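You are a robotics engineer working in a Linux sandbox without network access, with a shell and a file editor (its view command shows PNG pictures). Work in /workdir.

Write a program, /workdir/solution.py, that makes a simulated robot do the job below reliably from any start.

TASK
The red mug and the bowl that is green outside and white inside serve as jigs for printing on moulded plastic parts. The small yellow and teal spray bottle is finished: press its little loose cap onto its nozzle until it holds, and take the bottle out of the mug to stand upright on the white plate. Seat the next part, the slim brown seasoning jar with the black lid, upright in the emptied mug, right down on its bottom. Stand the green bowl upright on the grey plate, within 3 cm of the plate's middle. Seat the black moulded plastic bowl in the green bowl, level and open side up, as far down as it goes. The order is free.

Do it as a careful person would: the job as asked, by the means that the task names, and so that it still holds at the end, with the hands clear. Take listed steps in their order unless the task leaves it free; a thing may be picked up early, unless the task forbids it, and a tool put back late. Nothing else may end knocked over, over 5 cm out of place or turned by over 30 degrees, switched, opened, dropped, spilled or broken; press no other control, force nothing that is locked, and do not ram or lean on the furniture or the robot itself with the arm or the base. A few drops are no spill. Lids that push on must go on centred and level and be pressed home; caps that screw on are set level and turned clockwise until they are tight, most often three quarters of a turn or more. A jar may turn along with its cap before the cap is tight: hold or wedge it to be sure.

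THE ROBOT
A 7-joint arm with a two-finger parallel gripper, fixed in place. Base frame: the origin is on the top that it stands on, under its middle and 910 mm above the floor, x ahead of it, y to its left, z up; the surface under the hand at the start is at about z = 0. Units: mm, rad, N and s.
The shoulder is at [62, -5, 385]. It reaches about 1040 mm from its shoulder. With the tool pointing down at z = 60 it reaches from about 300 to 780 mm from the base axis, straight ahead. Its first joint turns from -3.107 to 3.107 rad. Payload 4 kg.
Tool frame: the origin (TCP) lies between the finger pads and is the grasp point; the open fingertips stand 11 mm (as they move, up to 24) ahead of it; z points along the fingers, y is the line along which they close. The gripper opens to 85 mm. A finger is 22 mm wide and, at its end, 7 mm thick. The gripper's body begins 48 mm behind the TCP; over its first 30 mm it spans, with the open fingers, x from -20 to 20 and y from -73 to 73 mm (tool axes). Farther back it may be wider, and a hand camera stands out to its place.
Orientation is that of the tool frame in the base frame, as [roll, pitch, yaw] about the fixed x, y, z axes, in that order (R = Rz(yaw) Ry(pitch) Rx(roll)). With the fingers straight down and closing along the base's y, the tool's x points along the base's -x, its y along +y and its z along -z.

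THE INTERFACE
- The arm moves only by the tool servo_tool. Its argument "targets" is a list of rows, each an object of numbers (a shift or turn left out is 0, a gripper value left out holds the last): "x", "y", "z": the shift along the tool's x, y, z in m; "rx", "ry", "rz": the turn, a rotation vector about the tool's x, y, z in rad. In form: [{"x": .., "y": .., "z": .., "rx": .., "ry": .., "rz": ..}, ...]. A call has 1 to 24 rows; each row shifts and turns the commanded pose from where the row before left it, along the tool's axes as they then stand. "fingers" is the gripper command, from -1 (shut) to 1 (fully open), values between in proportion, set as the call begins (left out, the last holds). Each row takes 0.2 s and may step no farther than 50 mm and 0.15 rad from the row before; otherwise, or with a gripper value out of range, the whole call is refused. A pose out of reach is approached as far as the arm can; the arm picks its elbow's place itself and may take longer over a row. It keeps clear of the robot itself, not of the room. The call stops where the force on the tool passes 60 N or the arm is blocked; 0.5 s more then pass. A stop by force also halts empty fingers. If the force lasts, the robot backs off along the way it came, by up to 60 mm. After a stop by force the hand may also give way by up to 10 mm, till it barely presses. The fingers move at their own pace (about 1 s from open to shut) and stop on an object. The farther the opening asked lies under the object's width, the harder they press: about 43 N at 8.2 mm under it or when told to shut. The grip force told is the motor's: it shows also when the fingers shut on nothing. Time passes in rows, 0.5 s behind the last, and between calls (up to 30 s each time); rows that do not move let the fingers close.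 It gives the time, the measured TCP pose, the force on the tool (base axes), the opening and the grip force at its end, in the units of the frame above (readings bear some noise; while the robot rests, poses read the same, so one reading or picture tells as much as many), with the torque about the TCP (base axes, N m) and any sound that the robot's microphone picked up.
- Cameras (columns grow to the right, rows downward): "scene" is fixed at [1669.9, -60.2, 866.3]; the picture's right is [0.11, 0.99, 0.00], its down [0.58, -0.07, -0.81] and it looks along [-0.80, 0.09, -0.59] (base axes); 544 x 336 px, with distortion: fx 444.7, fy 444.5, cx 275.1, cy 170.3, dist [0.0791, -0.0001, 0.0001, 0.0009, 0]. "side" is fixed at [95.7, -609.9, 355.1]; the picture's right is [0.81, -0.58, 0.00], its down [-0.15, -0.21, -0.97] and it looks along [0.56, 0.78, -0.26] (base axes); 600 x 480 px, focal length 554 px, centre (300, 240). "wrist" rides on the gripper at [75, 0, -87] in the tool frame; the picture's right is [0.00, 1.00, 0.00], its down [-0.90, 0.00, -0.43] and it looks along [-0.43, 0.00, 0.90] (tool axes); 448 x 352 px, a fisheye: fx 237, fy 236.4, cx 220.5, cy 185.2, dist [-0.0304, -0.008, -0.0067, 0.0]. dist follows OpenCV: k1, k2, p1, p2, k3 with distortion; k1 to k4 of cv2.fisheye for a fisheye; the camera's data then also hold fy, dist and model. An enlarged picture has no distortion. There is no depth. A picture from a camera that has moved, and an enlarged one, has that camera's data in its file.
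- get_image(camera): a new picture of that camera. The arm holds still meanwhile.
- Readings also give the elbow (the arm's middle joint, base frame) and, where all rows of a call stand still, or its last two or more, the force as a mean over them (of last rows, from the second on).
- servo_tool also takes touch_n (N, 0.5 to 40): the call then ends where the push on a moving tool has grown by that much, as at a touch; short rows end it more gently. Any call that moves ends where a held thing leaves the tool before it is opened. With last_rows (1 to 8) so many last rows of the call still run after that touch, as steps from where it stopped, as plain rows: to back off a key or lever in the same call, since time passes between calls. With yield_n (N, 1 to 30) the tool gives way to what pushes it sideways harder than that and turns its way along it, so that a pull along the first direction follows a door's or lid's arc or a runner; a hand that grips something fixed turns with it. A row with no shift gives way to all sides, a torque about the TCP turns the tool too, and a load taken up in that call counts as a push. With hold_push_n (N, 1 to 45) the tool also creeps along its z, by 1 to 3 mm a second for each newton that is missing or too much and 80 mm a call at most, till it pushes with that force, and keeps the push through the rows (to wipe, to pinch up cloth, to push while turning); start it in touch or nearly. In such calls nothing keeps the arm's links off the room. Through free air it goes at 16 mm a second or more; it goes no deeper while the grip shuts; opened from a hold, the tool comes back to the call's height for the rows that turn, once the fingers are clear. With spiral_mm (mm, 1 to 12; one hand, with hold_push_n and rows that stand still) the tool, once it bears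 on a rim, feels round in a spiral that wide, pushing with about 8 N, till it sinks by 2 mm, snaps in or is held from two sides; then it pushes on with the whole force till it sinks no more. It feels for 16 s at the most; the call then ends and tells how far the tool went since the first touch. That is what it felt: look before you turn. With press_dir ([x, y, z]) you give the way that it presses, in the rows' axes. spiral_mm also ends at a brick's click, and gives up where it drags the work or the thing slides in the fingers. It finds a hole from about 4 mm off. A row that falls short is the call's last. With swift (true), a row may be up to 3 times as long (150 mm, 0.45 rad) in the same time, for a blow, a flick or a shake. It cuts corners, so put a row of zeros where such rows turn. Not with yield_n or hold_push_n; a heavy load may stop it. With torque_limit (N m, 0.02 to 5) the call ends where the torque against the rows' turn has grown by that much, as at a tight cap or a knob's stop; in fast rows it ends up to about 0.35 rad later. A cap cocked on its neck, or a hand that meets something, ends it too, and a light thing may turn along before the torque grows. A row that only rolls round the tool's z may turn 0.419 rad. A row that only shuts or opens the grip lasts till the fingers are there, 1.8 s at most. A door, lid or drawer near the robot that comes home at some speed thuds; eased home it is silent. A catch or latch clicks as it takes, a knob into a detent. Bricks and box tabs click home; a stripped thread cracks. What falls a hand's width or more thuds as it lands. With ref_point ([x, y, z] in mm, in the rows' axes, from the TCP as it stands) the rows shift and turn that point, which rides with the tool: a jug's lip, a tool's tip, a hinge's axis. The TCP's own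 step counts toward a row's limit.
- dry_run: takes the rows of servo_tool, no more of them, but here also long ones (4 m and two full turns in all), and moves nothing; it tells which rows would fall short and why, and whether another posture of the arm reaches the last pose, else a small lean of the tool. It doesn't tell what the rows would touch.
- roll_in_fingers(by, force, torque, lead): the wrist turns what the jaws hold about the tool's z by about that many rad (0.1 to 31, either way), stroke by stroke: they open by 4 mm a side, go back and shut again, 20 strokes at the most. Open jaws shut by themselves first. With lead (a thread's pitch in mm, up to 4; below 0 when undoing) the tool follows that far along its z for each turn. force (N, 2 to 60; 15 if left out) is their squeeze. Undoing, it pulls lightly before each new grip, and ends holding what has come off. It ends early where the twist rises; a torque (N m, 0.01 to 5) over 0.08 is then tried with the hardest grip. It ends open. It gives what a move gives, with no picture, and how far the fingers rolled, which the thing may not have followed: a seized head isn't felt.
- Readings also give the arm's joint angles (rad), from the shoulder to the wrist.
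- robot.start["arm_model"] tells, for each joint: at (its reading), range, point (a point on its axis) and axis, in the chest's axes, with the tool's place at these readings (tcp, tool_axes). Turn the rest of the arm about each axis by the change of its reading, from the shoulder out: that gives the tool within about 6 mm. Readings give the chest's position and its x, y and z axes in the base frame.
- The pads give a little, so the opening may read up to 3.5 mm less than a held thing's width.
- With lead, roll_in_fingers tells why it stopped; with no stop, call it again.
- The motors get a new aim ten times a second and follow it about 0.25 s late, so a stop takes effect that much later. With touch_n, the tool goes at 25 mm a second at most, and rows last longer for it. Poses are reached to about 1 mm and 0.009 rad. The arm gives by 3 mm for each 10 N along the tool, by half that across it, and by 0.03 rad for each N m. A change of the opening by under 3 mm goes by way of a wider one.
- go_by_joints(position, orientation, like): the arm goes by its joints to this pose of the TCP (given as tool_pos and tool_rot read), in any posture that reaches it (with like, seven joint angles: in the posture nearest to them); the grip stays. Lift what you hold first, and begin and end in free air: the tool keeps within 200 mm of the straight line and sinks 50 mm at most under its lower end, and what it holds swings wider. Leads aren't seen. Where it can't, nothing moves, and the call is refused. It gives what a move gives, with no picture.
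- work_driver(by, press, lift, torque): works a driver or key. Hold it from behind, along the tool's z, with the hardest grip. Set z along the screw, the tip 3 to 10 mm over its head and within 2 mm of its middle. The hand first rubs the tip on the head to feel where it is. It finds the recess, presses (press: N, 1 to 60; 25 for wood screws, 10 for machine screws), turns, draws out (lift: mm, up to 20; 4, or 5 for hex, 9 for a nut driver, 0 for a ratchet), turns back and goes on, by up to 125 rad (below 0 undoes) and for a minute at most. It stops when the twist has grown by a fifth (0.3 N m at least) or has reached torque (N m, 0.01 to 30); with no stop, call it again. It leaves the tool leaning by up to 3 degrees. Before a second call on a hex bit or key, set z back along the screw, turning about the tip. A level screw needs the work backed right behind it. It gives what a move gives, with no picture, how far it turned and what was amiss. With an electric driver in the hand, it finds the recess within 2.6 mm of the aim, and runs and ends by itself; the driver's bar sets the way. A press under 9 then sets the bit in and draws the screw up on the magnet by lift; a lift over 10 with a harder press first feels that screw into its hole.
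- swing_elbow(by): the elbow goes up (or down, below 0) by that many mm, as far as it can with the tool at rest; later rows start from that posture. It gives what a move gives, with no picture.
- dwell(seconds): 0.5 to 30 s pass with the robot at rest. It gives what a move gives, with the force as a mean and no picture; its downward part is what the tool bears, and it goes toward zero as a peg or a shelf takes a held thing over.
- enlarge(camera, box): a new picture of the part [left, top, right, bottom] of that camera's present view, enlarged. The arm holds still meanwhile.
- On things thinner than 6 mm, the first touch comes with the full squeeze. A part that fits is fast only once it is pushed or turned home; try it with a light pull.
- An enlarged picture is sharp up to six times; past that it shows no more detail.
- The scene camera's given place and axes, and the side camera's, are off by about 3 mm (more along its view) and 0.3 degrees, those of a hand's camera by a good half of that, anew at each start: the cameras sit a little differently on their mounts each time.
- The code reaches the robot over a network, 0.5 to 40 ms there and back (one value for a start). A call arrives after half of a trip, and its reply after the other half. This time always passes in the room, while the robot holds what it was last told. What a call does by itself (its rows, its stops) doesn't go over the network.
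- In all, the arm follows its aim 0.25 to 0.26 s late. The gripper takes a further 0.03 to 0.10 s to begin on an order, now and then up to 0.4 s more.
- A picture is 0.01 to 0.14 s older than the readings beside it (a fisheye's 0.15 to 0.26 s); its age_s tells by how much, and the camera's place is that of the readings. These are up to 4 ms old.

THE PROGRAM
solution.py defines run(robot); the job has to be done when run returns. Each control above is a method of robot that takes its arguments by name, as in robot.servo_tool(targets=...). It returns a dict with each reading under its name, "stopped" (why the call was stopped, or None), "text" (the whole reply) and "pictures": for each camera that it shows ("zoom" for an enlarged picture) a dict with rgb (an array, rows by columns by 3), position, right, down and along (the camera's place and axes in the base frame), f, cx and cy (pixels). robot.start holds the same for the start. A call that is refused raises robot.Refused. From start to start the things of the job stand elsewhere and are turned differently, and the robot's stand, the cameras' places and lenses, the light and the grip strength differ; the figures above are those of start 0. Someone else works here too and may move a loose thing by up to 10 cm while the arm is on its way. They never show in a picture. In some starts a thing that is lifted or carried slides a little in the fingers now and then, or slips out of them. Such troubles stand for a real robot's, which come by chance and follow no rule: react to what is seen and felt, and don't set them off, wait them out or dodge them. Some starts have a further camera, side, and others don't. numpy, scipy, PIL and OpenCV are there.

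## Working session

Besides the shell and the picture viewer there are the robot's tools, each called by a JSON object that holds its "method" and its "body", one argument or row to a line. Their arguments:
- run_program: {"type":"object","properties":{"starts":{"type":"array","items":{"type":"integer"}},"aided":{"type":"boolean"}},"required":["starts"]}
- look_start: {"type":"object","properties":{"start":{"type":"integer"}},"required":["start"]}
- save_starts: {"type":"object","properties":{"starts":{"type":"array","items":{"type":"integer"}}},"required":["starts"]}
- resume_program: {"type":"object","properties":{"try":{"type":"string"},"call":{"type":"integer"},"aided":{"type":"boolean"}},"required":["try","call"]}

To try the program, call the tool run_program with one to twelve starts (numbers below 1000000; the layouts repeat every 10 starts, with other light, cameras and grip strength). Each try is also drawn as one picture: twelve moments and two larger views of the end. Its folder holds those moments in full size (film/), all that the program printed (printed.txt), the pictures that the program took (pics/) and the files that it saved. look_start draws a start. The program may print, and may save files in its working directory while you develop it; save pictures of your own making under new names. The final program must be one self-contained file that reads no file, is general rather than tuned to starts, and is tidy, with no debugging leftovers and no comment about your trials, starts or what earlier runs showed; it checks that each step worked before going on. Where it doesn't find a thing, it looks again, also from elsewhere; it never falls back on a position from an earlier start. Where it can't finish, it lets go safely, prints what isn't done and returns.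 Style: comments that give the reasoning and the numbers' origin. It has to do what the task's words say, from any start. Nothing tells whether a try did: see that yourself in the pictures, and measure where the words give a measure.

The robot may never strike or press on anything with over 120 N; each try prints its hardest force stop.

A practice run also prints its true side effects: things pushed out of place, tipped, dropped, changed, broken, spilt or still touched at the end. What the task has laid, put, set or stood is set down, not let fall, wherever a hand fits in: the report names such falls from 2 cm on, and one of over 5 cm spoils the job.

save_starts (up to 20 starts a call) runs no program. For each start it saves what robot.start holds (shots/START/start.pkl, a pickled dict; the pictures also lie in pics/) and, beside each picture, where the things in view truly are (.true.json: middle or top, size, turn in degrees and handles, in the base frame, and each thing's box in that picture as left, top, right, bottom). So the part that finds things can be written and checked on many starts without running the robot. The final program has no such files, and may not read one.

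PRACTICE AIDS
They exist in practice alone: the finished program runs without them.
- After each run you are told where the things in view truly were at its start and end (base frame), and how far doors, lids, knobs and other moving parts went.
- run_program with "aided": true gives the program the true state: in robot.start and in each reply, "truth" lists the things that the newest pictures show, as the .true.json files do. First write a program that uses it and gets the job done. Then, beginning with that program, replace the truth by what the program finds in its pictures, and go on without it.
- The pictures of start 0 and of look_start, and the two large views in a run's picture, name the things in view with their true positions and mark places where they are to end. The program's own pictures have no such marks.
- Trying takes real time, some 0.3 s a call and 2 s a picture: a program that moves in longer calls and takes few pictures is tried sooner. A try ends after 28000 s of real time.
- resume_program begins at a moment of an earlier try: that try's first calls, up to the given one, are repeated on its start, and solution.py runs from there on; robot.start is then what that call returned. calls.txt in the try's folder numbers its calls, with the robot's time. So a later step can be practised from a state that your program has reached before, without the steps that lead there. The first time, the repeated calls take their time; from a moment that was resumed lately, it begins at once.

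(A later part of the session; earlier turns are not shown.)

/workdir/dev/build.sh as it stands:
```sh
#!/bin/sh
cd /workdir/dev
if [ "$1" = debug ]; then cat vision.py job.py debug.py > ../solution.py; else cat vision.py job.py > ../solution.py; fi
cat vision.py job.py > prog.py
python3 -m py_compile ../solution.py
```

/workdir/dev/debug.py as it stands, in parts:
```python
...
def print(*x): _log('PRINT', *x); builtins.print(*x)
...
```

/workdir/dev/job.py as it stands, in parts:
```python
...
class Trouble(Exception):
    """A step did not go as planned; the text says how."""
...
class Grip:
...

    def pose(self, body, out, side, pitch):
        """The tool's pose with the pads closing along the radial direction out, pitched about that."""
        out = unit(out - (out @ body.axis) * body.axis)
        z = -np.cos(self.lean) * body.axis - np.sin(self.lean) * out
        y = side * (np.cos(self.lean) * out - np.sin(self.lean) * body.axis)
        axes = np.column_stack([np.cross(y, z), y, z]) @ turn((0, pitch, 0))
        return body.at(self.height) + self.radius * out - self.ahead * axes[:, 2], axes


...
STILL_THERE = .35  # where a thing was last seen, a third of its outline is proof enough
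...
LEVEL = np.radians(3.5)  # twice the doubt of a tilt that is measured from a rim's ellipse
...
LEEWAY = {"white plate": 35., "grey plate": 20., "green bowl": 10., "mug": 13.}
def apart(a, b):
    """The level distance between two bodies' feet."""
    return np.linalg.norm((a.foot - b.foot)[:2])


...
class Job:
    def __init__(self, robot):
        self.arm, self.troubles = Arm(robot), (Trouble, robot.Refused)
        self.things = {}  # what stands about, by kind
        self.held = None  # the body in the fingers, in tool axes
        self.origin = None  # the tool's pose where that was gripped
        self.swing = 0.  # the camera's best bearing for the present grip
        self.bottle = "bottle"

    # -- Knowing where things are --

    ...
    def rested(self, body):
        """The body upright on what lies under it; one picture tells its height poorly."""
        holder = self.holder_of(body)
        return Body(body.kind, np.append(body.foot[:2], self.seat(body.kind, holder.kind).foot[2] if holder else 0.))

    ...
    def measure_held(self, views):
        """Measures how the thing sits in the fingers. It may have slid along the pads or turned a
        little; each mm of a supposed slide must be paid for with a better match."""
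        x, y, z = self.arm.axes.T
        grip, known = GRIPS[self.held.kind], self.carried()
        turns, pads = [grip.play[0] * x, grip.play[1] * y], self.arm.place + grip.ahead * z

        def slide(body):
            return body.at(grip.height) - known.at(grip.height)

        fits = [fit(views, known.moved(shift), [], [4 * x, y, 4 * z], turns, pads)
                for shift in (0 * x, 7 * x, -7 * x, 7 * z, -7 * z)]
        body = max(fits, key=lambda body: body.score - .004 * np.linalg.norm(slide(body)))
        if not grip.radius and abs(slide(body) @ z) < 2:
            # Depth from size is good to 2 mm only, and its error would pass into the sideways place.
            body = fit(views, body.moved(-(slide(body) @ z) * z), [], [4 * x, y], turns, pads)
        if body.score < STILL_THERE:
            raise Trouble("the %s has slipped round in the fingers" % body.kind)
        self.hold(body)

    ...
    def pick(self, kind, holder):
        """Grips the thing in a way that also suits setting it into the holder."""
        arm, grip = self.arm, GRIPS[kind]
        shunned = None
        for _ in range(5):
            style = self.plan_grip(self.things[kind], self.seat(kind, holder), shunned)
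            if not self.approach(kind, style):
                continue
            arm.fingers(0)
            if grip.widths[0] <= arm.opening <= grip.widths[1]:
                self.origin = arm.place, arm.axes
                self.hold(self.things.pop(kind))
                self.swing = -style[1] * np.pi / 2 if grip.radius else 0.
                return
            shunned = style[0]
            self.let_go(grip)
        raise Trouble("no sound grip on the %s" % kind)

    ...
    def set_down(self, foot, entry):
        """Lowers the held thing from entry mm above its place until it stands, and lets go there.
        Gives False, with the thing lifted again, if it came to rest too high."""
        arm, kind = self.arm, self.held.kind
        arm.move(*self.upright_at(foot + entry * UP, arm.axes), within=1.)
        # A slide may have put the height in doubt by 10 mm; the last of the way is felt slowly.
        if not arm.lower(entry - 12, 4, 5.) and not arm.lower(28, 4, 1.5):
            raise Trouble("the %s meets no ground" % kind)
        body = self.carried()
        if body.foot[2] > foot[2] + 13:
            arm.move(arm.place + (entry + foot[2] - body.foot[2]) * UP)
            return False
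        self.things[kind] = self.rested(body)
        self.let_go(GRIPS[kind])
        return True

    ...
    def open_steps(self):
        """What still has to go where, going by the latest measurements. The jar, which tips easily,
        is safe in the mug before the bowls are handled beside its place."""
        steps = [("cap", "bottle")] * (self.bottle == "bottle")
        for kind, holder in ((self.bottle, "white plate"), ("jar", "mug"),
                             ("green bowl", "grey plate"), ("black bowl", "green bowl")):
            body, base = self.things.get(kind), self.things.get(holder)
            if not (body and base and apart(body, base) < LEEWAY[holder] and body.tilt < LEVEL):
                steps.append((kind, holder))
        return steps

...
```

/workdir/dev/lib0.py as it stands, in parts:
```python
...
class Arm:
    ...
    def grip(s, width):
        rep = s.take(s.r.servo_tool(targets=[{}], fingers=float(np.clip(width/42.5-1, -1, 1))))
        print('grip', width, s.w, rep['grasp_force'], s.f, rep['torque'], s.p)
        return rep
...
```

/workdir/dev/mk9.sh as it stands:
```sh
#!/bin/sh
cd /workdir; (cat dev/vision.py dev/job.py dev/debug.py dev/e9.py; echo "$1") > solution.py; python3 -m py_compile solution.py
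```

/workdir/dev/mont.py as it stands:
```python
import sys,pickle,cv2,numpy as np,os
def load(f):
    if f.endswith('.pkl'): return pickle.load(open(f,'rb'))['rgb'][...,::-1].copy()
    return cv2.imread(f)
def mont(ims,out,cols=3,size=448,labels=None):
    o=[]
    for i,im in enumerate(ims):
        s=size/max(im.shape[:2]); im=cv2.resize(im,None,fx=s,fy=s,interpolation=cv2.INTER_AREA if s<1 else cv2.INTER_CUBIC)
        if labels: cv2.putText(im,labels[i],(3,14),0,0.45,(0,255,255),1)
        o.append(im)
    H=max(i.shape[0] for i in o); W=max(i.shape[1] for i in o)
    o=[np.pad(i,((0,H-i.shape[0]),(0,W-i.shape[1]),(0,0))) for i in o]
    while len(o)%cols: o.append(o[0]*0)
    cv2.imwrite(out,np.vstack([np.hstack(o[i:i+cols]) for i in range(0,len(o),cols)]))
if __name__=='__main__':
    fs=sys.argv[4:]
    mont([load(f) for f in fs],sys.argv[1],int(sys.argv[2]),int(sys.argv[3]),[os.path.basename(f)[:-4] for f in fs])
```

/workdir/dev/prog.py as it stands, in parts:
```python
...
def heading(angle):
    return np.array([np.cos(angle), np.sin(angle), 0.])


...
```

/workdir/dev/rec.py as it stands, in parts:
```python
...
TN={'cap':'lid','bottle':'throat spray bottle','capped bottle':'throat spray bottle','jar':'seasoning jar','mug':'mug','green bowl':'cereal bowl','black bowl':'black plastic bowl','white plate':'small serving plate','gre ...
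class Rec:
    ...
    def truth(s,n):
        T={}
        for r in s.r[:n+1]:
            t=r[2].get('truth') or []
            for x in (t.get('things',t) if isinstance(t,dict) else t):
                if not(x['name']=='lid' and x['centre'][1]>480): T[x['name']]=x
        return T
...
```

{"method": "run_program", "body": {
  "starts": [74,75,63,77,64,82],
  "aided": true
}}

```text
start 74: the program crashed; ended at 14 s after 7 calls; force stops 0; side effects: none; picture: runs/018_start74/film.png
truly, at the start (base frame, mm): throat spray bottle middle [630.0, -20.0, 83.0], turned 0.0 degrees; small serving plate middle [452.0, -18.0, 13.0], turned -180.0 degrees; seasoning jar middle [500.0, 175.0, 63.0], turned -167.0 degrees; mug middle [630.0, -38.0, 48.0], turned -90.0 degrees; cereal bowl middle [800.0, 200.0, 34.0], turned 0.0 degrees; side plate middle [790.0, 10.0, 10.0], turned 0.0 degrees; black plastic bowl middle [662.0, 307.0, 30.0], turned 0.0 degrees; seasoning jar flip lid middle [500.0, 175.0, 130.0], turned to -0.0 degrees (shut 0.0, open 150.0); lid middle [620.0, 100.0, 16.0], turned 0.0 degrees; bag of shredded cheese middle [444.0, 438.0, 54.0]; crumpled clear bag middle [578.0, 437.0, 41.0]; salt canister spout middle [830.0, 329.0, 137.0], turned to -0.0 degrees (shut 0.0, open 60.0); spinach leaf middle [290.0, 313.0, 8.0], turned 90.0 degrees; clear salad tub middle [260.0, 317.0, 43.0], turned 95.0 degrees; spinach leaf middle [228.0, 246.0, 9.0], turned 21.0 degrees
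truly, at the end (base frame, mm): throat spray bottle middle [630.0, -20.0, 83.0], turned 0.0 degrees; small serving plate middle [452.0, -18.0, 13.0], turned -180.0 degrees; seasoning jar middle [500.0, 175.0, 63.0], turned -167.0 degrees; mug middle [630.0, -38.0, 48.0], turned -90.0 degrees; cereal bowl middle [800.0, 200.0, 34.0], turned 0.0 degrees; side plate middle [790.0, 10.0, 10.0], turned 0.0 degrees; black plastic bowl middle [662.0, 307.0, 30.0], turned 0.0 degrees; seasoning jar flip lid middle [500.0, 175.0, 130.0], turned to -0.0 degrees (shut 0.0, open 150.0); lid middle [620.0, 100.0, 16.0], turned 0.0 degrees; salt canister spout middle [830.0, 329.0, 137.0], turned to -0.0 degrees (shut 0.0, open 60.0)
truly, parts that move: seasoning jar flip lid turns from 0 (shut) to 150 (open) degrees: -0 at the start, -0 to -0 on the way, -0 at the end; salt canister spout turns from 0 (shut) to 60 (open) degrees: -0 at the start, -0 to -0 on the way, -0 at the end
Traceback (most recent call last):
  File "solution.py", line 1250, in run
    job.pick(kind, holder); arm.look(); a = inhand(kind)[0]; w = arm.opening; g = arm.reply['grasp_force']
    ~~~~~~~~^^^^^^^^^^^^^^
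  File "solution.py", line 1210, in w
    try: r = fn(self, *a, **k)
             ~~^^^^^^^^^^^^^^^
  File "solution.py", line 904, in pick
    style = self.plan_grip(self.things[kind], self.seat(kind, holder), shunned)
                                              ~~~~~~~~~^^^^^^^^^^^^^^
  File "solution.py", line 675, in seat
    return Body(kind, self.things[holder].foot + SEATS[kind][holder] * UP)
                                                 ~~~~~~~~~~~^^^^^^^^
KeyError: 'white plate'

start 75: the program crashed; ended at 14 s after 7 calls; force stops 0; side effects: none; picture: runs/018_start75/film.png
truly, at the start (base frame, mm): throat spray bottle middle [680.0, -20.0, 83.0], turned 0.0 degrees; small serving plate middle [409.0, 10.0, 13.0], turned 73.0 degrees; seasoning jar middle [503.0, 263.0, 63.0], turned -59.0 degrees; mug middle [680.0, -38.0, 48.0], turned -90.0 degrees; cereal bowl middle [850.0, 200.0, 34.0], turned 0.0 degrees; side plate middle [840.0, 10.0, 10.0], turned 0.0 degrees; black plastic bowl middle [712.0, 307.0, 30.0], turned 0.0 degrees
truly, at the end (base frame, mm): throat spray bottle middle [680.0, -20.0, 83.0], turned 0.0 degrees; small serving plate middle [409.0, 10.0, 13.0], turned 73.0 degrees; seasoning jar middle [503.0, 263.0, 63.0], turned -59.0 degrees; mug middle [680.0, -38.0, 48.0], turned -90.0 degrees; cereal bowl middle [850.0, 200.0, 34.0], turned 0.0 degrees; side plate middle [840.0, 10.0, 10.0], turned 0.0 degrees; black plastic bowl middle [712.0, 307.0, 30.0], turned 0.0 degrees; seasoning jar flip lid middle [503.0, 263.0, 130.0], turned to -0.0 degrees (shut 0.0, open 150.0); lid middle [670.0, 100.0, 16.0], turned 0.0 degrees; spinach leaf middle [278.0, 246.0, 9.0], turned 21.0 degrees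; spinach leaf middle [340.0, 313.0, 8.0], turned 90.0 degrees; clear salad tub middle [310.0, 317.0, 43.0], turned 95.0 degrees
truly, parts that move: seasoning jar flip lid turns from 0 (shut) to 150 (open) degrees: -0 at the start, -0 to -0 on the way, -0 at the end; salt canister spout turns from 0 (shut) to 60 (open) degrees: -0 at the start, -0 to -0 on the way, -0 at the end
Traceback (most recent call last):
  File "solution.py", line 1250, in run
    job.pick(kind, holder); arm.look(); a = inhand(kind)[0]; w = arm.opening; g = arm.reply['grasp_force']
    ~~~~~~~~^^^^^^^^^^^^^^
  File "solution.py", line 1210, in w
    try: r = fn(self, *a, **k)
             ~~^^^^^^^^^^^^^^^
  File "solution.py", line 904, in pick
    style = self.plan_grip(self.things[kind], self.seat(kind, holder), shunned)
                                              ~~~~~~~~~^^^^^^^^^^^^^^
  File "solution.py", line 675, in seat
    return Body(kind, self.things[holder].foot + SEATS[kind][holder] * UP)
                                                 ~~~~~~~~~~~^^^^^^^^
KeyError: 'white plate'

start 63: the program crashed; ended at 13 s after 7 calls; force stops 0; side effects: none; picture: runs/018_start63/film.png
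truly, at the start (base frame, mm): throat spray bottle middle [680.0, -70.0, 83.0], turned 0.0 degrees; small serving plate middle [475.0, -20.0, 13.0], turned -91.0 degrees; seasoning jar middle [542.0, 189.0, 63.0], turned -143.0 degrees; mug middle [680.0, -88.0, 48.0], turned -90.0 degrees; cereal bowl middle [850.0, 150.0, 34.0], turned 0.0 degrees; side plate middle [849.0, -79.0, 10.0], turned 90.0 degrees; black plastic bowl middle [712.0, 257.0, 30.0], turned 0.0 degrees; clear salad tub middle [310.0, 267.0, 43.0], turned 95.0 degrees; spinach leaf middle [278.0, 196.0, 9.0], turned 21.0 degrees; spinach leaf middle [340.0, 263.0, 8.0], turned 90.0 degrees; spinach leaf middle [288.0, 348.0, 9.0], turned 160.0 degrees; seasoning jar flip lid middle [542.0, 189.0, 130.0], turned to -0.0 degrees (shut 0.0, open 150.0); short pepper oil bottle middle [319.0, 556.0, 126.0], turned 50.0 degrees; bag of shredded cheese middle [494.0, 388.0, 54.0]; tall pepper oil bottle middle [304.0, 636.0, 173.0], turned 50.0 degrees
truly, at the end (base frame, mm): throat spray bottle middle [680.0, -70.0, 83.0], turned 0.0 degrees; small serving plate middle [475.0, -20.0, 13.0], turned -91.0 degrees; seasoning jar middle [542.0, 189.0, 63.0], turned -143.0 degrees; mug middle [680.0, -88.0, 48.0], turned -90.0 degrees; cereal bowl middle [850.0, 150.0, 34.0], turned 0.0 degrees; side plate middle [849.0, -79.0, 10.0], turned 90.0 degrees; black plastic bowl middle [712.0, 257.0, 30.0], turned 0.0 degrees; seasoning jar flip lid middle [542.0, 189.0, 130.0], turned to -0.0 degrees (shut 0.0, open 150.0); lid middle [670.0, 50.0, 16.0], turned 0.0 degrees; spinach leaf middle [340.0, 263.0, 8.0], turned 90.0 degrees; clear salad tub middle [310.0, 267.0, 43.0], turned 95.0 degrees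; bag of shredded cheese middle [494.0, 388.0, 54.0]; spinach leaf middle [278.0, 196.0, 9.0], turned 21.0 degrees; crumpled clear bag middle [628.0, 387.0, 41.0]
truly, parts that move: seasoning jar flip lid turns from 0 (shut) to 150 (open) degrees: -0 at the start, -0 to -0 on the way, -0 at the end; salt canister spout turns from 0 (shut) to 60 (open) degrees: -0 at the start, -0 to -0 on the way, -0 at the end
Traceback (most recent call last):
  File "solution.py", line 1250, in run
    job.pick(kind, holder); arm.look(); a = inhand(kind)[0]; w = arm.opening; g = arm.reply['grasp_force']
    ~~~~~~~~^^^^^^^^^^^^^^
  File "solution.py", line 1210, in w
    try: r = fn(self, *a, **k)
             ~~^^^^^^^^^^^^^^^
  File "solution.py", line 904, in pick
    style = self.plan_grip(self.things[kind], self.seat(kind, holder), shunned)
                                              ~~~~~~~~~^^^^^^^^^^^^^^
  File "solution.py", line 675, in seat
    return Body(kind, self.things[holder].foot + SEATS[kind][holder] * UP)
                                                 ~~~~~~~~~~~^^^^^^^^
KeyError: 'white plate'

start 77: the program crashed; ended at 13 s after 7 calls; force stops 0; side effects: none; picture: runs/018_start77/film.png
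truly, at the start (base frame, mm): throat spray bottle middle [680.0, -20.0, 83.0], turned 0.0 degrees; small serving plate middle [442.0, 39.0, 13.0], turned 92.0 degrees; seasoning jar middle [536.0, 235.0, 63.0], turned -150.0 degrees; mug middle [680.0, -38.0, 48.0], turned -90.0 degrees; cereal bowl middle [850.0, 200.0, 34.0], turned 0.0 degrees; side plate middle [840.0, 10.0, 10.0], turned 0.0 degrees; black plastic bowl middle [712.0, 307.0, 30.0], turned 0.0 degrees; clear salad tub middle [310.0, 317.0, 43.0], turned 95.0 degrees; seasoning jar flip lid middle [536.0, 235.0, 130.0], turned to -0.0 degrees (shut 0.0, open 150.0); short pepper oil bottle middle [319.0, 606.0, 126.0], turned 50.0 degrees; spinach leaf middle [288.0, 398.0, 9.0], turned 160.0 degrees; spinach leaf middle [340.0, 313.0, 8.0], turned 90.0 degrees; spinach leaf middle [278.0, 246.0, 9.0], turned 21.0 degrees; bag of shredded cheese middle [494.0, 438.0, 54.0]; tall pepper oil bottle middle [304.0, 686.0, 173.0], turned 50.0 degrees
truly, at the end (base frame, mm): throat spray bottle middle [680.0, -20.0, 83.0], turned 0.0 degrees; small serving plate middle [442.0, 39.0, 13.0], turned 92.0 degrees; seasoning jar middle [536.0, 235.0, 63.0], turned -150.0 degrees; mug middle [680.0, -38.0, 48.0], turned -90.0 degrees; cereal bowl middle [850.0, 200.0, 34.0], turned 0.0 degrees; side plate middle [840.0, 10.0, 10.0], turned 0.0 degrees; black plastic bowl middle [712.0, 307.0, 30.0], turned 0.0 degrees; seasoning jar flip lid middle [536.0, 235.0, 130.0], turned to -0.0 degrees (shut 0.0, open 150.0); lid middle [670.0, 100.0, 16.0], turned 0.0 degrees; spinach leaf middle [278.0, 246.0, 9.0], turned 21.0 degrees; spinach leaf middle [340.0, 313.0, 8.0], turned 90.0 degrees; clear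 salad tub middle [310.0, 317.0, 43.0], turned 95.0 degrees
truly, parts that move: seasoning jar flip lid turns from 0 (shut) to 150 (open) degrees: -0 at the start, -0 to -0 on the way, -0 at the end; salt canister spout turns from 0 (shut) to 60 (open) degrees: -0 at the start, -0 to -0 on the way, -0 at the end
Traceback (most recent call last):
  File "solution.py", line 1250, in run
    job.pick(kind, holder); arm.look(); a = inhand(kind)[0]; w = arm.opening; g = arm.reply['grasp_force']
    ~~~~~~~~^^^^^^^^^^^^^^
  File "solution.py", line 1210, in w
    try: r = fn(self, *a, **k)
             ~~^^^^^^^^^^^^^^^
  File "solution.py", line 904, in pick
    style = self.plan_grip(self.things[kind], self.seat(kind, holder), shunned)
                                              ~~~~~~~~~^^^^^^^^^^^^^^
  File "solution.py", line 675, in seat
    return Body(kind, self.things[holder].foot + SEATS[kind][holder] * UP)
                                                 ~~~~~~~~~~~^^^^^^^^
KeyError: 'white plate'

start 64: the program crashed; ended at 14 s after 7 calls; force stops 0; side effects: none; picture: runs/018_start64/film.png
truly, at the start (base frame, mm): throat spray bottle middle [630.0, -20.0, 83.0], turned 0.0 degrees; small serving plate middle [452.0, -18.0, 13.0], turned -180.0 degrees; seasoning jar middle [500.0, 175.0, 63.0], turned -167.0 degrees; mug middle [630.0, -38.0, 48.0], turned -90.0 degrees; cereal bowl middle [800.0, 200.0, 34.0], turned 0.0 degrees; side plate middle [790.0, 10.0, 10.0], turned 0.0 degrees; black plastic bowl middle [662.0, 307.0, 30.0], turned 0.0 degrees; seasoning jar flip lid middle [500.0, 175.0, 130.0], turned to -0.0 degrees (shut 0.0, open 150.0); lid middle [620.0, 100.0, 16.0], turned 0.0 degrees
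truly, at the end (base frame, mm): throat spray bottle middle [630.0, -20.0, 83.0], turned 0.0 degrees; small serving plate middle [452.0, -18.0, 13.0], turned -180.0 degrees; seasoning jar middle [500.0, 175.0, 63.0], turned -167.0 degrees; mug middle [630.0, -38.0, 48.0], turned -90.0 degrees; cereal bowl middle [800.0, 200.0, 34.0], turned 0.0 degrees; side plate middle [790.0, 10.0, 10.0], turned 0.0 degrees; black plastic bowl middle [662.0, 307.0, 30.0], turned 0.0 degrees; seasoning jar flip lid middle [500.0, 175.0, 130.0], turned to -0.0 degrees (shut 0.0, open 150.0); lid middle [620.0, 100.0, 16.0], turned 0.0 degrees; salt canister spout middle [830.0, 329.0, 137.0], turned to -0.0 degrees (shut 0.0, open 60.0)
truly, parts that move: seasoning jar flip lid turns from 0 (shut) to 150 (open) degrees: -0 at the start, -0 to -0 on the way, -0 at the end; salt canister spout turns from 0 (shut) to 60 (open) degrees: -0 at the start, -0 to -0 on the way, -0 at the end
Traceback (most recent call last):
  File "solution.py", line 1250, in run
    job.pick(kind, holder); arm.look(); a = inhand(kind)[0]; w = arm.opening; g = arm.reply['grasp_force']
    ~~~~~~~~^^^^^^^^^^^^^^
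  File "solution.py", line 1210, in w
    try: r = fn(self, *a, **k)
             ~~^^^^^^^^^^^^^^^
  File "solution.py", line 904, in pick
    style = self.plan_grip(self.things[kind], self.seat(kind, holder), shunned)
                                              ~~~~~~~~~^^^^^^^^^^^^^^
  File "solution.py", line 675, in seat
    return Body(kind, self.things[holder].foot + SEATS[kind][holder] * UP)
                                                 ~~~~~~~~~~~^^^^^^^^
KeyError: 'white plate'

start 82: the program crashed; ended at 16 s after 7 calls; force stops 0; side effects: none; picture: runs/018_start82/film.png
truly, at the start (base frame, mm): throat spray bottle middle [730.0, -20.0, 83.0], turned 0.0 degrees; small serving plate middle [335.0, -17.0, 13.0], turned -172.0 degrees; seasoning jar middle [604.0, 231.0, 63.0], turned -104.0 degrees; mug middle [730.0, -38.0, 48.0], turned -90.0 degrees; cereal bowl middle [900.0, 200.0, 34.0], turned 0.0 degrees; side plate middle [890.0, 10.0, 10.0], turned 0.0 degrees; black plastic bowl middle [762.0, 307.0, 30.0], turned 0.0 degrees; seasoning jar flip lid middle [604.0, 231.0, 130.0], turned to -0.0 degrees (shut 0.0, open 150.0); lid middle [720.0, 100.0, 16.0], turned 0.0 degrees
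truly, at the end (base frame, mm): throat spray bottle middle [730.0, -20.0, 83.0], turned 0.0 degrees; small serving plate middle [335.0, -17.0, 13.0], turned -172.0 degrees; seasoning jar middle [604.0, 231.0, 63.0], turned -104.0 degrees; mug middle [730.0, -38.0, 48.0], turned -90.0 degrees; cereal bowl middle [900.0, 200.0, 34.0], turned 0.0 degrees; side plate middle [890.0, 10.0, 10.0], turned 0.0 degrees; black plastic bowl middle [762.0, 307.0, 30.0], turned 0.0 degrees; seasoning jar flip lid middle [604.0, 231.0, 130.0], turned to -0.0 degrees (shut 0.0, open 150.0); lid middle [720.0, 100.0, 16.0], turned 0.0 degrees; spinach leaf middle [328.0, 246.0, 9.0], turned 21.0 degrees; clear salad tub middle [360.0, 317.0, 43.0], turned 95.0 degrees; spinach leaf middle [390.0, 313.0, 8.0], turned 90.0 degrees
truly, parts that move: seasoning jar flip lid turns from 0 (shut) to 150 (open) degrees: -0 at the start, -0 to -0 on the way, -0 at the end; salt canister spout turns from 0 (shut) to 60 (open) degrees: -0 at the start, -0 to -0 on the way, -0 at the end
Traceback (most recent call last):
  File "solution.py", line 1250, in run
    job.pick(kind, holder); arm.look(); a = inhand(kind)[0]; w = arm.opening; g = arm.reply['grasp_force']
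    ~~~~~~~~^^^^^^^^^^^^^^
  File "solution.py", line 1210, in w
    try: r = fn(self, *a, **k)
             ~~^^^^^^^^^^^^^^^
  File "solution.py", line 904, in pick
    style = self.plan_grip(self.things[kind], self.seat(kind, holder), shunned)
                                              ~~~~~~~~~^^^^^^^^^^^^^^
  File "solution.py", line 675, in seat
    return Body(kind, self.things[holder].foot + SEATS[kind][holder] * UP)
                                                 ~~~~~~~~~~~^^^^^^^^
KeyError: 'white plate'
```

```bash
cd /workdir; dev/mk9.sh 'NCYC=15; KINDS=[("jar","mug"),("cap","bottle"),("bottle","white plate")]; PACES=[35]; FLIP=lambda r:0'
```

```text
(no output)
```

{"method": "run_program", "body": {
  "starts": [74,75,63,77,64],
  "aided": true
}}

```text
start 74: the program ran to its end; ended at 638 s after 604 calls; force stops 0; side effects: throat spray was dropped, not set down; throat spray bottle was let fall 6 cm into its place; picture: runs/019_start74/film.png
truly, at the start (base frame, mm): throat spray bottle middle [630.0, -20.0, 83.0], turned 0.0 degrees; small serving plate middle [452.0, -18.0, 13.0], turned -180.0 degrees; seasoning jar middle [500.0, 175.0, 63.0], turned -167.0 degrees; mug middle [630.0, -38.0, 48.0], turned -90.0 degrees; cereal bowl middle [800.0, 200.0, 34.0], turned 0.0 degrees; side plate middle [790.0, 10.0, 10.0], turned 0.0 degrees; black plastic bowl middle [662.0, 307.0, 30.0], turned 0.0 degrees; seasoning jar flip lid middle [500.0, 175.0, 130.0], turned to -0.0 degrees (shut 0.0, open 150.0); lid middle [620.0, 100.0, 16.0], turned 0.0 degrees; bag of shredded cheese middle [444.0, 438.0, 54.0]; crumpled clear bag middle [578.0, 437.0, 41.0]; salt canister spout middle [830.0, 329.0,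 137.0], turned to -0.0 degrees (shut 0.0, open 60.0); spinach leaf middle [290.0, 313.0, 8.0], turned 90.0 degrees; clear salad tub middle [260.0, 317.0, 43.0], turned 95.0 degrees; spinach leaf middle [228.0, 246.0, 9.0], turned 21.0 degrees
truly, at the end (base frame, mm): throat spray bottle middle [630.0, -20.0, 83.0], turned 1.0 degrees; small serving plate middle [452.0, -18.0, 13.0], turned -180.0 degrees; seasoning jar middle [501.0, 179.0, 63.0], turned -172.0 degrees; mug middle [630.0, -38.0, 48.0], turned -90.0 degrees; cereal bowl middle [800.0, 200.0, 34.0], turned 0.0 degrees; side plate middle [790.0, 10.0, 10.0], turned 0.0 degrees; black plastic bowl middle [662.0, 307.0, 30.0], turned 0.0 degrees; lid middle [622.0, 104.0, 16.0], turned 2.0 degrees; seasoning jar flip lid middle [501.0, 180.0, 130.0], turned to -0.0 degrees (shut 0.0, open 150.0); salt canister spout middle [830.0, 329.0, 137.0], turned to -0.0 degrees (shut 0.0, open 60.0)
truly, parts that move: seasoning jar flip lid turns from 0 (shut) to 150 (open) degrees: -0 at the start, -0 to -0 on the way, -0 at the end; salt canister spout turns from 0 (shut) to 60 (open) degrees: -0 at the start, -0 to -0 on the way, -0 at the end

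start 75: the program ran to its end; ended at 516 s after 515 calls; force stops 0; side effects: none; picture: runs/019_start75/film.png
truly, at the start (base frame, mm): throat spray bottle middle [680.0, -20.0, 83.0], turned 0.0 degrees; small serving plate middle [409.0, 10.0, 13.0], turned 73.0 degrees; seasoning jar middle [503.0, 263.0, 63.0], turned -59.0 degrees; mug middle [680.0, -38.0, 48.0], turned -90.0 degrees; cereal bowl middle [850.0, 200.0, 34.0], turned 0.0 degrees; side plate middle [840.0, 10.0, 10.0], turned 0.0 degrees; black plastic bowl middle [712.0, 307.0, 30.0], turned 0.0 degrees
truly, at the end (base frame, mm): throat spray bottle middle [681.0, -19.0, 83.0], turned -1.0 degrees; small serving plate middle [409.0, 10.0, 13.0], turned 73.0 degrees; seasoning jar middle [503.0, 264.0, 63.0], turned -52.0 degrees; mug middle [680.0, -38.0, 48.0], turned -90.0 degrees; cereal bowl middle [850.0, 200.0, 34.0], turned 0.0 degrees; side plate middle [840.0, 10.0, 10.0], turned 0.0 degrees; black plastic bowl middle [712.0, 307.0, 30.0], turned 0.0 degrees; lid middle [672.0, 99.0, 16.0], turned 2.0 degrees; seasoning jar flip lid middle [503.0, 263.0, 130.0], turned to -0.0 degrees (shut 0.0, open 150.0); salt canister spout middle [880.0, 329.0, 137.0], turned to -0.0 degrees (shut 0.0, open 60.0); salt canister middle [880.0, 350.0, 69.0], turned 0.0 degrees
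truly, parts that move: seasoning jar flip lid turns from 0 (shut) to 150 (open) degrees: -0 at the start, -0 to -0 on the way, -0 at the end; salt canister spout turns from 0 (shut) to 60 (open) degrees: -0 at the start, -0 to -0 on the way, -0 at the end

start 63: the program crashed; ended at 629 s after 598 calls; force stops 0; side effects: throat spray is still touched; picture: runs/019_start63/film.png
truly, at the start (base frame, mm): throat spray bottle middle [680.0, -70.0, 83.0], turned 0.0 degrees; small serving plate middle [475.0, -20.0, 13.0], turned -91.0 degrees; seasoning jar middle [542.0, 189.0, 63.0], turned -143.0 degrees; mug middle [680.0, -88.0, 48.0], turned -90.0 degrees; cereal bowl middle [850.0, 150.0, 34.0], turned 0.0 degrees; side plate middle [849.0, -79.0, 10.0], turned 90.0 degrees; black plastic bowl middle [712.0, 257.0, 30.0], turned 0.0 degrees; clear salad tub middle [310.0, 267.0, 43.0], turned 95.0 degrees; spinach leaf middle [278.0, 196.0, 9.0], turned 21.0 degrees; spinach leaf middle [340.0, 263.0, 8.0], turned 90.0 degrees; spinach leaf middle [288.0, 348.0, 9.0], turned 160.0 degrees; seasoning jar flip lid middle [542.0, 189.0, 130.0], turned to -0.0 degrees (shut 0.0, open 150.0); short pepper oil bottle middle [319.0, 556.0, 126.0], turned 50.0 degrees; bag of shredded cheese middle [494.0, 388.0, 54.0]; tall pepper oil bottle middle [304.0, 636.0, 173.0], turned 50.0 degrees
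truly, at the end (base frame, mm): throat spray bottle middle [681.0, -68.0, 168.0], turned -1.0 degrees; small serving plate middle [475.0, -20.0, 13.0], turned -91.0 degrees; seasoning jar middle [545.0, 189.0, 63.0], turned -147.0 degrees; mug middle [680.0, -88.0, 48.0], turned -90.0 degrees; cereal bowl middle [850.0, 150.0, 34.0], turned 0.0 degrees; side plate middle [849.0, -79.0, 10.0], turned 90.0 degrees; black plastic bowl middle [712.0, 257.0, 30.0], turned 0.0 degrees; lid middle [672.0, 49.0, 16.0], turned 3.0 degrees; seasoning jar flip lid middle [545.0, 190.0, 130.0], turned to 0.0 degrees (shut 0.0, open 150.0); salt canister spout middle [880.0, 279.0, 137.0], turned to -0.0 degrees (shut 0.0, open 60.0)
truly, parts that move: seasoning jar flip lid turns from 0 (shut) to 150 (open) degrees: -0 at the start, -0 to 0.1 on the way, 0 at the end; salt canister spout turns from 0 (shut) to 60 (open) degrees: -0 at the start, -0 to -0 on the way, -0 at the end
Traceback (most recent call last):
  File "solution.py", line 1258, in run
    job.travel(*job.upright_at(b.foot + en * UP, arm.axes)); job.set_down(b.foot, en); job.inspect(kind)
                                                                                       ~~~~~~~~~~~^^^^^^
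  File "solution.py", line 1210, in w
    try: r = fn(self, *a, **k)
             ~~^^^^^^^^^^^^^^^
  File "solution.py", line 993, in inspect
    views = self.arm.look(self.things[kind])
                          ~~~~~~~~~~~^^^^^^
KeyError: 'bottle'

start 77: the program ran to its end; ended at 686 s after 636 calls; force stops 0; side effects: none; picture: runs/019_start77/film.png
truly, at the start (base frame, mm): throat spray bottle middle [680.0, -20.0, 83.0], turned 0.0 degrees; small serving plate middle [442.0, 39.0, 13.0], turned 92.0 degrees; seasoning jar middle [536.0, 235.0, 63.0], turned -150.0 degrees; mug middle [680.0, -38.0, 48.0], turned -90.0 degrees; cereal bowl middle [850.0, 200.0, 34.0], turned 0.0 degrees; side plate middle [840.0, 10.0, 10.0], turned 0.0 degrees; black plastic bowl middle [712.0, 307.0, 30.0], turned 0.0 degrees; clear salad tub middle [310.0, 317.0, 43.0], turned 95.0 degrees; seasoning jar flip lid middle [536.0, 235.0, 130.0], turned to -0.0 degrees (shut 0.0, open 150.0); short pepper oil bottle middle [319.0, 606.0, 126.0], turned 50.0 degrees; spinach leaf middle [288.0, 398.0, 9.0], turned 160.0 degrees; spinach leaf middle [340.0, 313.0, 8.0], turned 90.0 degrees; spinach leaf middle [278.0, 246.0, 9.0], turned 21.0 degrees; bag of shredded cheese middle [494.0, 438.0, 54.0]; tall pepper oil bottle middle [304.0, 686.0, 173.0], turned 50.0 degrees
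truly, at the end (base frame, mm): throat spray bottle middle [682.0, -21.0, 83.0], turned -5.0 degrees; small serving plate middle [442.0, 39.0, 13.0], turned 92.0 degrees; seasoning jar middle [539.0, 232.0, 63.0], turned -140.0 degrees; mug middle [680.0, -38.0, 48.0], turned -90.0 degrees; cereal bowl middle [850.0, 200.0, 34.0], turned 0.0 degrees; side plate middle [840.0, 10.0, 10.0], turned 0.0 degrees; black plastic bowl middle [712.0, 307.0, 30.0], turned 0.0 degrees; lid middle [670.0, 100.0, 16.0], turned 2.0 degrees; seasoning jar flip lid middle [539.0, 233.0, 130.0], turned to -0.0 degrees (shut 0.0, open 150.0); salt canister spout middle [880.0, 329.0, 137.0], turned to -0.0 degrees (shut 0.0, open 60.0)
truly, parts that move: seasoning jar flip lid turns from 0 (shut) to 150 (open) degrees: -0 at the start, -0 to -0 on the way, -0 at the end; salt canister spout turns from 0 (shut) to 60 (open) degrees: -0 at the start, -0 to -0 on the way, -0 at the end

start 64: the program ran to its end; ended at 664 s after 620 calls; force stops 0; side effects: none; picture: runs/019_start64/film.png
truly, at the start (base frame, mm): throat spray bottle middle [630.0, -20.0, 83.0], turned 0.0 degrees; small serving plate middle [452.0, -18.0, 13.0], turned -180.0 degrees; seasoning jar middle [500.0, 175.0, 63.0], turned -167.0 degrees; mug middle [630.0, -38.0, 48.0], turned -90.0 degrees; cereal bowl middle [800.0, 200.0, 34.0], turned 0.0 degrees; side plate middle [790.0, 10.0, 10.0], turned 0.0 degrees; black plastic bowl middle [662.0, 307.0, 30.0], turned 0.0 degrees; seasoning jar flip lid middle [500.0, 175.0, 130.0], turned to -0.0 degrees (shut 0.0, open 150.0); lid middle [620.0, 100.0, 16.0], turned 0.0 degrees
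truly, at the end (base frame, mm): throat spray bottle middle [628.0, -20.0, 83.0], turned 7.0 degrees; small serving plate middle [452.0, -18.0, 13.0], turned -180.0 degrees; seasoning jar middle [503.0, 180.0, 63.0], turned -170.0 degrees; mug middle [630.0, -38.0, 48.0], turned -90.0 degrees; cereal bowl middle [800.0, 200.0, 34.0], turned 0.0 degrees; side plate middle [790.0, 10.0, 10.0], turned 0.0 degrees; black plastic bowl middle [662.0, 307.0, 30.0], turned 0.0 degrees; lid middle [625.0, 99.0, 16.0], turned 3.0 degrees; seasoning jar flip lid middle [503.0, 181.0, 130.0], turned to -0.0 degrees (shut 0.0, open 150.0); salt canister spout middle [830.0, 329.0, 137.0], turned to -0.0 degrees (shut 0.0, open 60.0); salt canister middle [830.0, 350.0, 69.0], turned 0.0 degrees
truly, parts that move: seasoning jar flip lid turns from 0 (shut) to 150 (open) degrees: -0 at the start, -0 to -0 on the way, -0 at the end; salt canister spout turns from 0 (shut) to 60 (open) degrees: -0 at the start, -0 to -0 on the way, -0 at the end
```

```bash
cd /workdir; for d in runs/019*; do echo == $d; grep "RES\|PRINT\|MOVED\|SLID" $d/log.txt | grep -v "left the fing" | sed 's/  */ /g; s/ pace 35//; s/RES //; s/\.0//g' | grep -v "slide \[ *-\?[01]\?\.\?[0-9]\? *-\?[01]\?\.\?[0-9]\? *-\?[01]\?\.\?[0-9]\? *\]" | cut -c1-120; done; grep -h measure_held runs/019*/log.txt | grep -o "<[a-z]*\|hs [0-9.]*" | paste - - | sort | awk '{k=$1; if(!(k in m)) m[k]=$3; n[k]++; s[k]+=$3} END{for(k in m) print k, m[k], s[k]/n[k]}'; tail -12 runs/019_start63/log.txt | cut -c1-190
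```

```text
== runs/019_start63
111 !!! SLID throat spray bottle [-0.9 0.2 77.7] -> [-1. 0.6 82.7] tilt 0 at [678, -72, 208]
113 bottle w 30.5 30.2 g 34.9 slide [-0.4 0.2 5.1] tilt 0
162 !!! SLID seasoning jar [-0.8 0.2 54. ] -> [-1.4 -0.8 50.2] tilt 0 at [544, 189, 196]
164 jar w 56.3 56.4 g 34.1 slide [-0.3 0. -4. ] tilt 0
318 cap w 24 23.6 g 34.9 slide [-0.5 -0. -2.4] tilt 0
402 jar w 56 55.9 g 34.5 slide [-0. 0.7 2.5] tilt 0
468 !!! SLID throat spray bottle [-0.3 -0.4 76.7] -> [-0.7 0.1 82.5] tilt 0 at [681, -65, 207]
470 bottle w 30.7 29.7 g 34.5 slide [-0.6 -0.1 6.4] tilt 0
520 !!! SLID seasoning jar [-1.1 -0.5 53.1] -> [-0.7 -0.2 57. ] tilt 0 at [543, 191, 191]
522 jar w 55.9 55.9 g 34 slide [ 0.5 -0. 4.4] tilt 0
594 !!! SLID throat spray bottle [-0.9 -0.4 77. ] -> [-1.1 -0.4 81.9] tilt 1 at [683, -69, 197]
597 !!! SLID throat spray bottle [-0.8 0.2 81.5] -> [-1. 0.4 97.9] tilt 1 at [680, -68, 83]
== runs/019_start64
115 bottle w 31.1 31.1 g 31.5 slide [-0.1 -0.9 2.8] tilt 0
487 !!! SLID throat spray bottle [-0.6 -0. 77. ] -> [ -2.3 2.2 209.6] tilt 0 at [628, -20, 83]
487 bottle w 30.6 g 32.3 OUT at z 292.6 [628, -20, 83] tilt 0 from [630.7 -20.3 159.6]
601 !!! SLID throat spray bottle [-0.8 0.7 76.9] -> [-0.5 0.3 82.1] tilt 0 at [628, -20, 212]
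603 bottle w 30.9 30.5 g 32 slide [ 0.3 -0.8 4.6] tilt 0
== runs/019_start74
292 !!! SLID seasoning jar [ 2.7 1.1 53.7] -> [ 2.5 0.3 57.1] tilt 1 at [501, 179, 68]
476 !!! SLID throat spray bottle [ 1.4 0.4 77.6] -> [ -2.1 -6.9 203.1] tilt 0 at [629, -11, 83]
476 bottle w 30.9 g 38.8 OUT at z 286.1 [629, -11, 83] tilt 0 from [629.4 -20. 160.6]
520 !!! SLID seasoning jar [ 2. 1.3 53.6] -> [ 2.3 0.6 58.4] tilt 0 at [502, 175, 189]
522 jar w 55.9 55.9 g 37.6 slide [ 0.2 -0.9 5.1] tilt 0
556 cap w 23.8 23.5 g 38.7 slide [-0.2 0.4 -2.5] tilt 0
== runs/019_start75
467 cap w 23.9 23.5 g 42.2 slide [-0.4 0.2 -2.2] tilt 1
== runs/019_start77
581 cap w 24 23.4 g 28.6 slide [-0.7 0.3 -2.3] tilt 0
<bottle 0.75 0.805652
<jar 0.72 0.7492
<cap 0.72 0.8176
593 measure_held -> <bottle [681.  -69.  132.4] tilt 0.9 sc 0.00 ERR [-0.1 -0.9 -2.6] ttilt 0> hs 0.80 inhand [  0.3   0.7 156.6] axis [-0.9 -0.1]
594 !!! SLID throat spray bottle [-0.9 -0.4 77. ] -> [-1.1 -0.4 81.9] tilt 1 at [683.0, -69.0, 197.0]
594 . servo 1  [685.2 -69.5 278.9] F [0.6, 0.2, -2.0] T [-0.02, 0.02, 0.02] w 30.5  
595 . servo 1  [683.7 -69.  262.5] F [0.2, -0.1, -2.2] T [0.0, 0.0, 0.02] w 30.5  
595 set_down array([681.8, -69.1,   7. ]) np.float64(100.0)
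596   . servo 1  [683.7 -69.4 263.5] F [0.5, -0.8, -2.6] T [0.04, 0.02, -0.05] w 30.5  
597   !!! SLID throat spray bottle [-0.8  0.2 81.5] -> [-1.   0.4 97.9] tilt 1 at [680.0, -68.0, 83.0]
597   . servo 18 {'touch_n': 4} [682.3 -68.4 180.9] F [-0.9, 0.0, -1.9] T [-0.01, 0.0, 0.01] w 15.6 stopped in row 18: the force on the tool changed by as much  
598   . servo 3  [684.1 -68.9 265.6] F [0.2, 0.0, -2.3] T [0.02, -0.01, -0.03] w 15.6  
598 set_down -> False
598 inspect 'bottle'
598 inspect RAISES KeyError('bottle')
```

```bash
cd /workdir
python3 - <<'E'
p='dev/job.py'; s=open(p).read()
def rep(a,b):
    global s
    assert s.count(a)==1,(s.count(a),a); s=s.replace(a,b)
rep('''        if body.score < STILL_THERE:
            raise Trouble("the %s has slipped round in the fingers" % body.kind)
''','''        if body.score < STILL_THERE or not grip.fits(self.arm.opening):
            raise Trouble("the %s has slipped too far in the fingers" % body.kind)
''')
rep('''            if grip.widths[0] <= arm.opening <= grip.widths[1]:
''','''            if grip.fits(arm.opening):
                self.seated.discard(kind)
''')
rep('''    def pose(self, body, out, side, pitch):
''','''    def fits(self, width):
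        return self.widths[0] <= width <= self.widths[1]

    def pose(self, body, out, side, pitch):
''')
rep('''        self.bottle = "bottle"

''','''        self.seated = set()  # what has been set down with care; what merely fell into place is seated anew
        self.bottle = "bottle"

''')
rep('''        self.things[kind] = self.rested(body)
''','''        self.things[kind] = self.rested(body)
        self.seated.add(kind)
''')
rep('''            if not (body and base and apart(body, base) < LEEWAY[holder] and body.tilt < LEVEL):
''','''            in_place = body and base and apart(body, base) < LEEWAY[holder] and body.tilt < LEVEL
            if not (in_place and kind in self.seated):
''')
open(p,'w').write(s)
E
dev/build.sh debug; cat > dev/fin.py <<'E'
import sys,glob,re,pickle,numpy as np
sys.path.insert(0,'/workdir/dev')
from rec import *
for d in sorted(glob.glob('/workdir/runs/%s*'%sys.argv[1])):
    T=Rec(d).truth(10**6); c=lambda k:np.array(T[TN[k]]['centre']); t=lambda k:T[TN[k]]['tilt']
    mug=c('mug')-18.5*heading(np.radians(T['mug']['yaw']))
    f=lambda k,b:'%s d%.0f z%.0f t%d'%(k[:5],np.linalg.norm((c(k)-b)[:2]),c(k)[2],t(k))
    print(d[-11:],f('cap',c('bottle')),'|',f('bottle',c('white plate')),'|',f('jar',mug),'|',f('green bowl',c('grey plate')),'|',f('black bowl',c('green bowl')))
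E
cd dev; python3 fin.py 013
```

```text
013_start70 cap d0 z166 t0 | bottl d3 z82 t0 | jar d0 z70 t0 | green d2 z40 t0 | black d1 z64 t2
013_start71 cap d0 z166 t0 | bottl d2 z82 t0 | jar d3 z70 t0 | green d2 z40 t0 | black d1 z64 t1
013_start72 cap d0 z166 t0 | bottl d1 z82 t0 | jar d4 z70 t0 | green d1 z40 t0 | black d0 z64 t1
013_start73 cap d0 z166 t0 | bottl d1 z82 t0 | jar d3 z70 t0 | green d3 z40 t0 | black d0 z64 t0
013_start74 cap d0 z166 t0 | bottl d2 z82 t0 | jar d3 z70 t0 | green d4 z40 t0 | black d1 z64 t1
013_start75 cap d0 z166 t0 | bottl d0 z82 t0 | jar d4 z70 t0 | green d4 z40 t0 | black d1 z64 t2
013_start76 cap d0 z166 t0 | bottl d1 z82 t0 | jar d2 z70 t0 | green d5 z40 t0 | black d0 z64 t1
013_start77 cap d0 z166 t0 | bottl d1 z82 t0 | jar d1 z70 t0 | green d6 z40 t0 | black d0 z64 t2
013_start78 cap d0 z166 t0 | bottl d2 z82 t0 | jar d1 z70 t0 | green d4 z40 t0 | black d1 z64 t2
013_start79 cap d0 z166 t0 | bottl d1 z82 t0 | jar d5 z70 t0 | green d4 z40 t0 | black d0 z64 t2
013_start82 cap d0 z166 t0 | bottl d2 z82 t0 | jar d2 z70 t0 | green d4 z40 t0 | black d0 z64 t1
013_start84 cap d0 z166 t0 | bottl d1 z82 t0 | jar d4 z70 t0 | green d4 z40 t0 | black d1 z64 t2
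```

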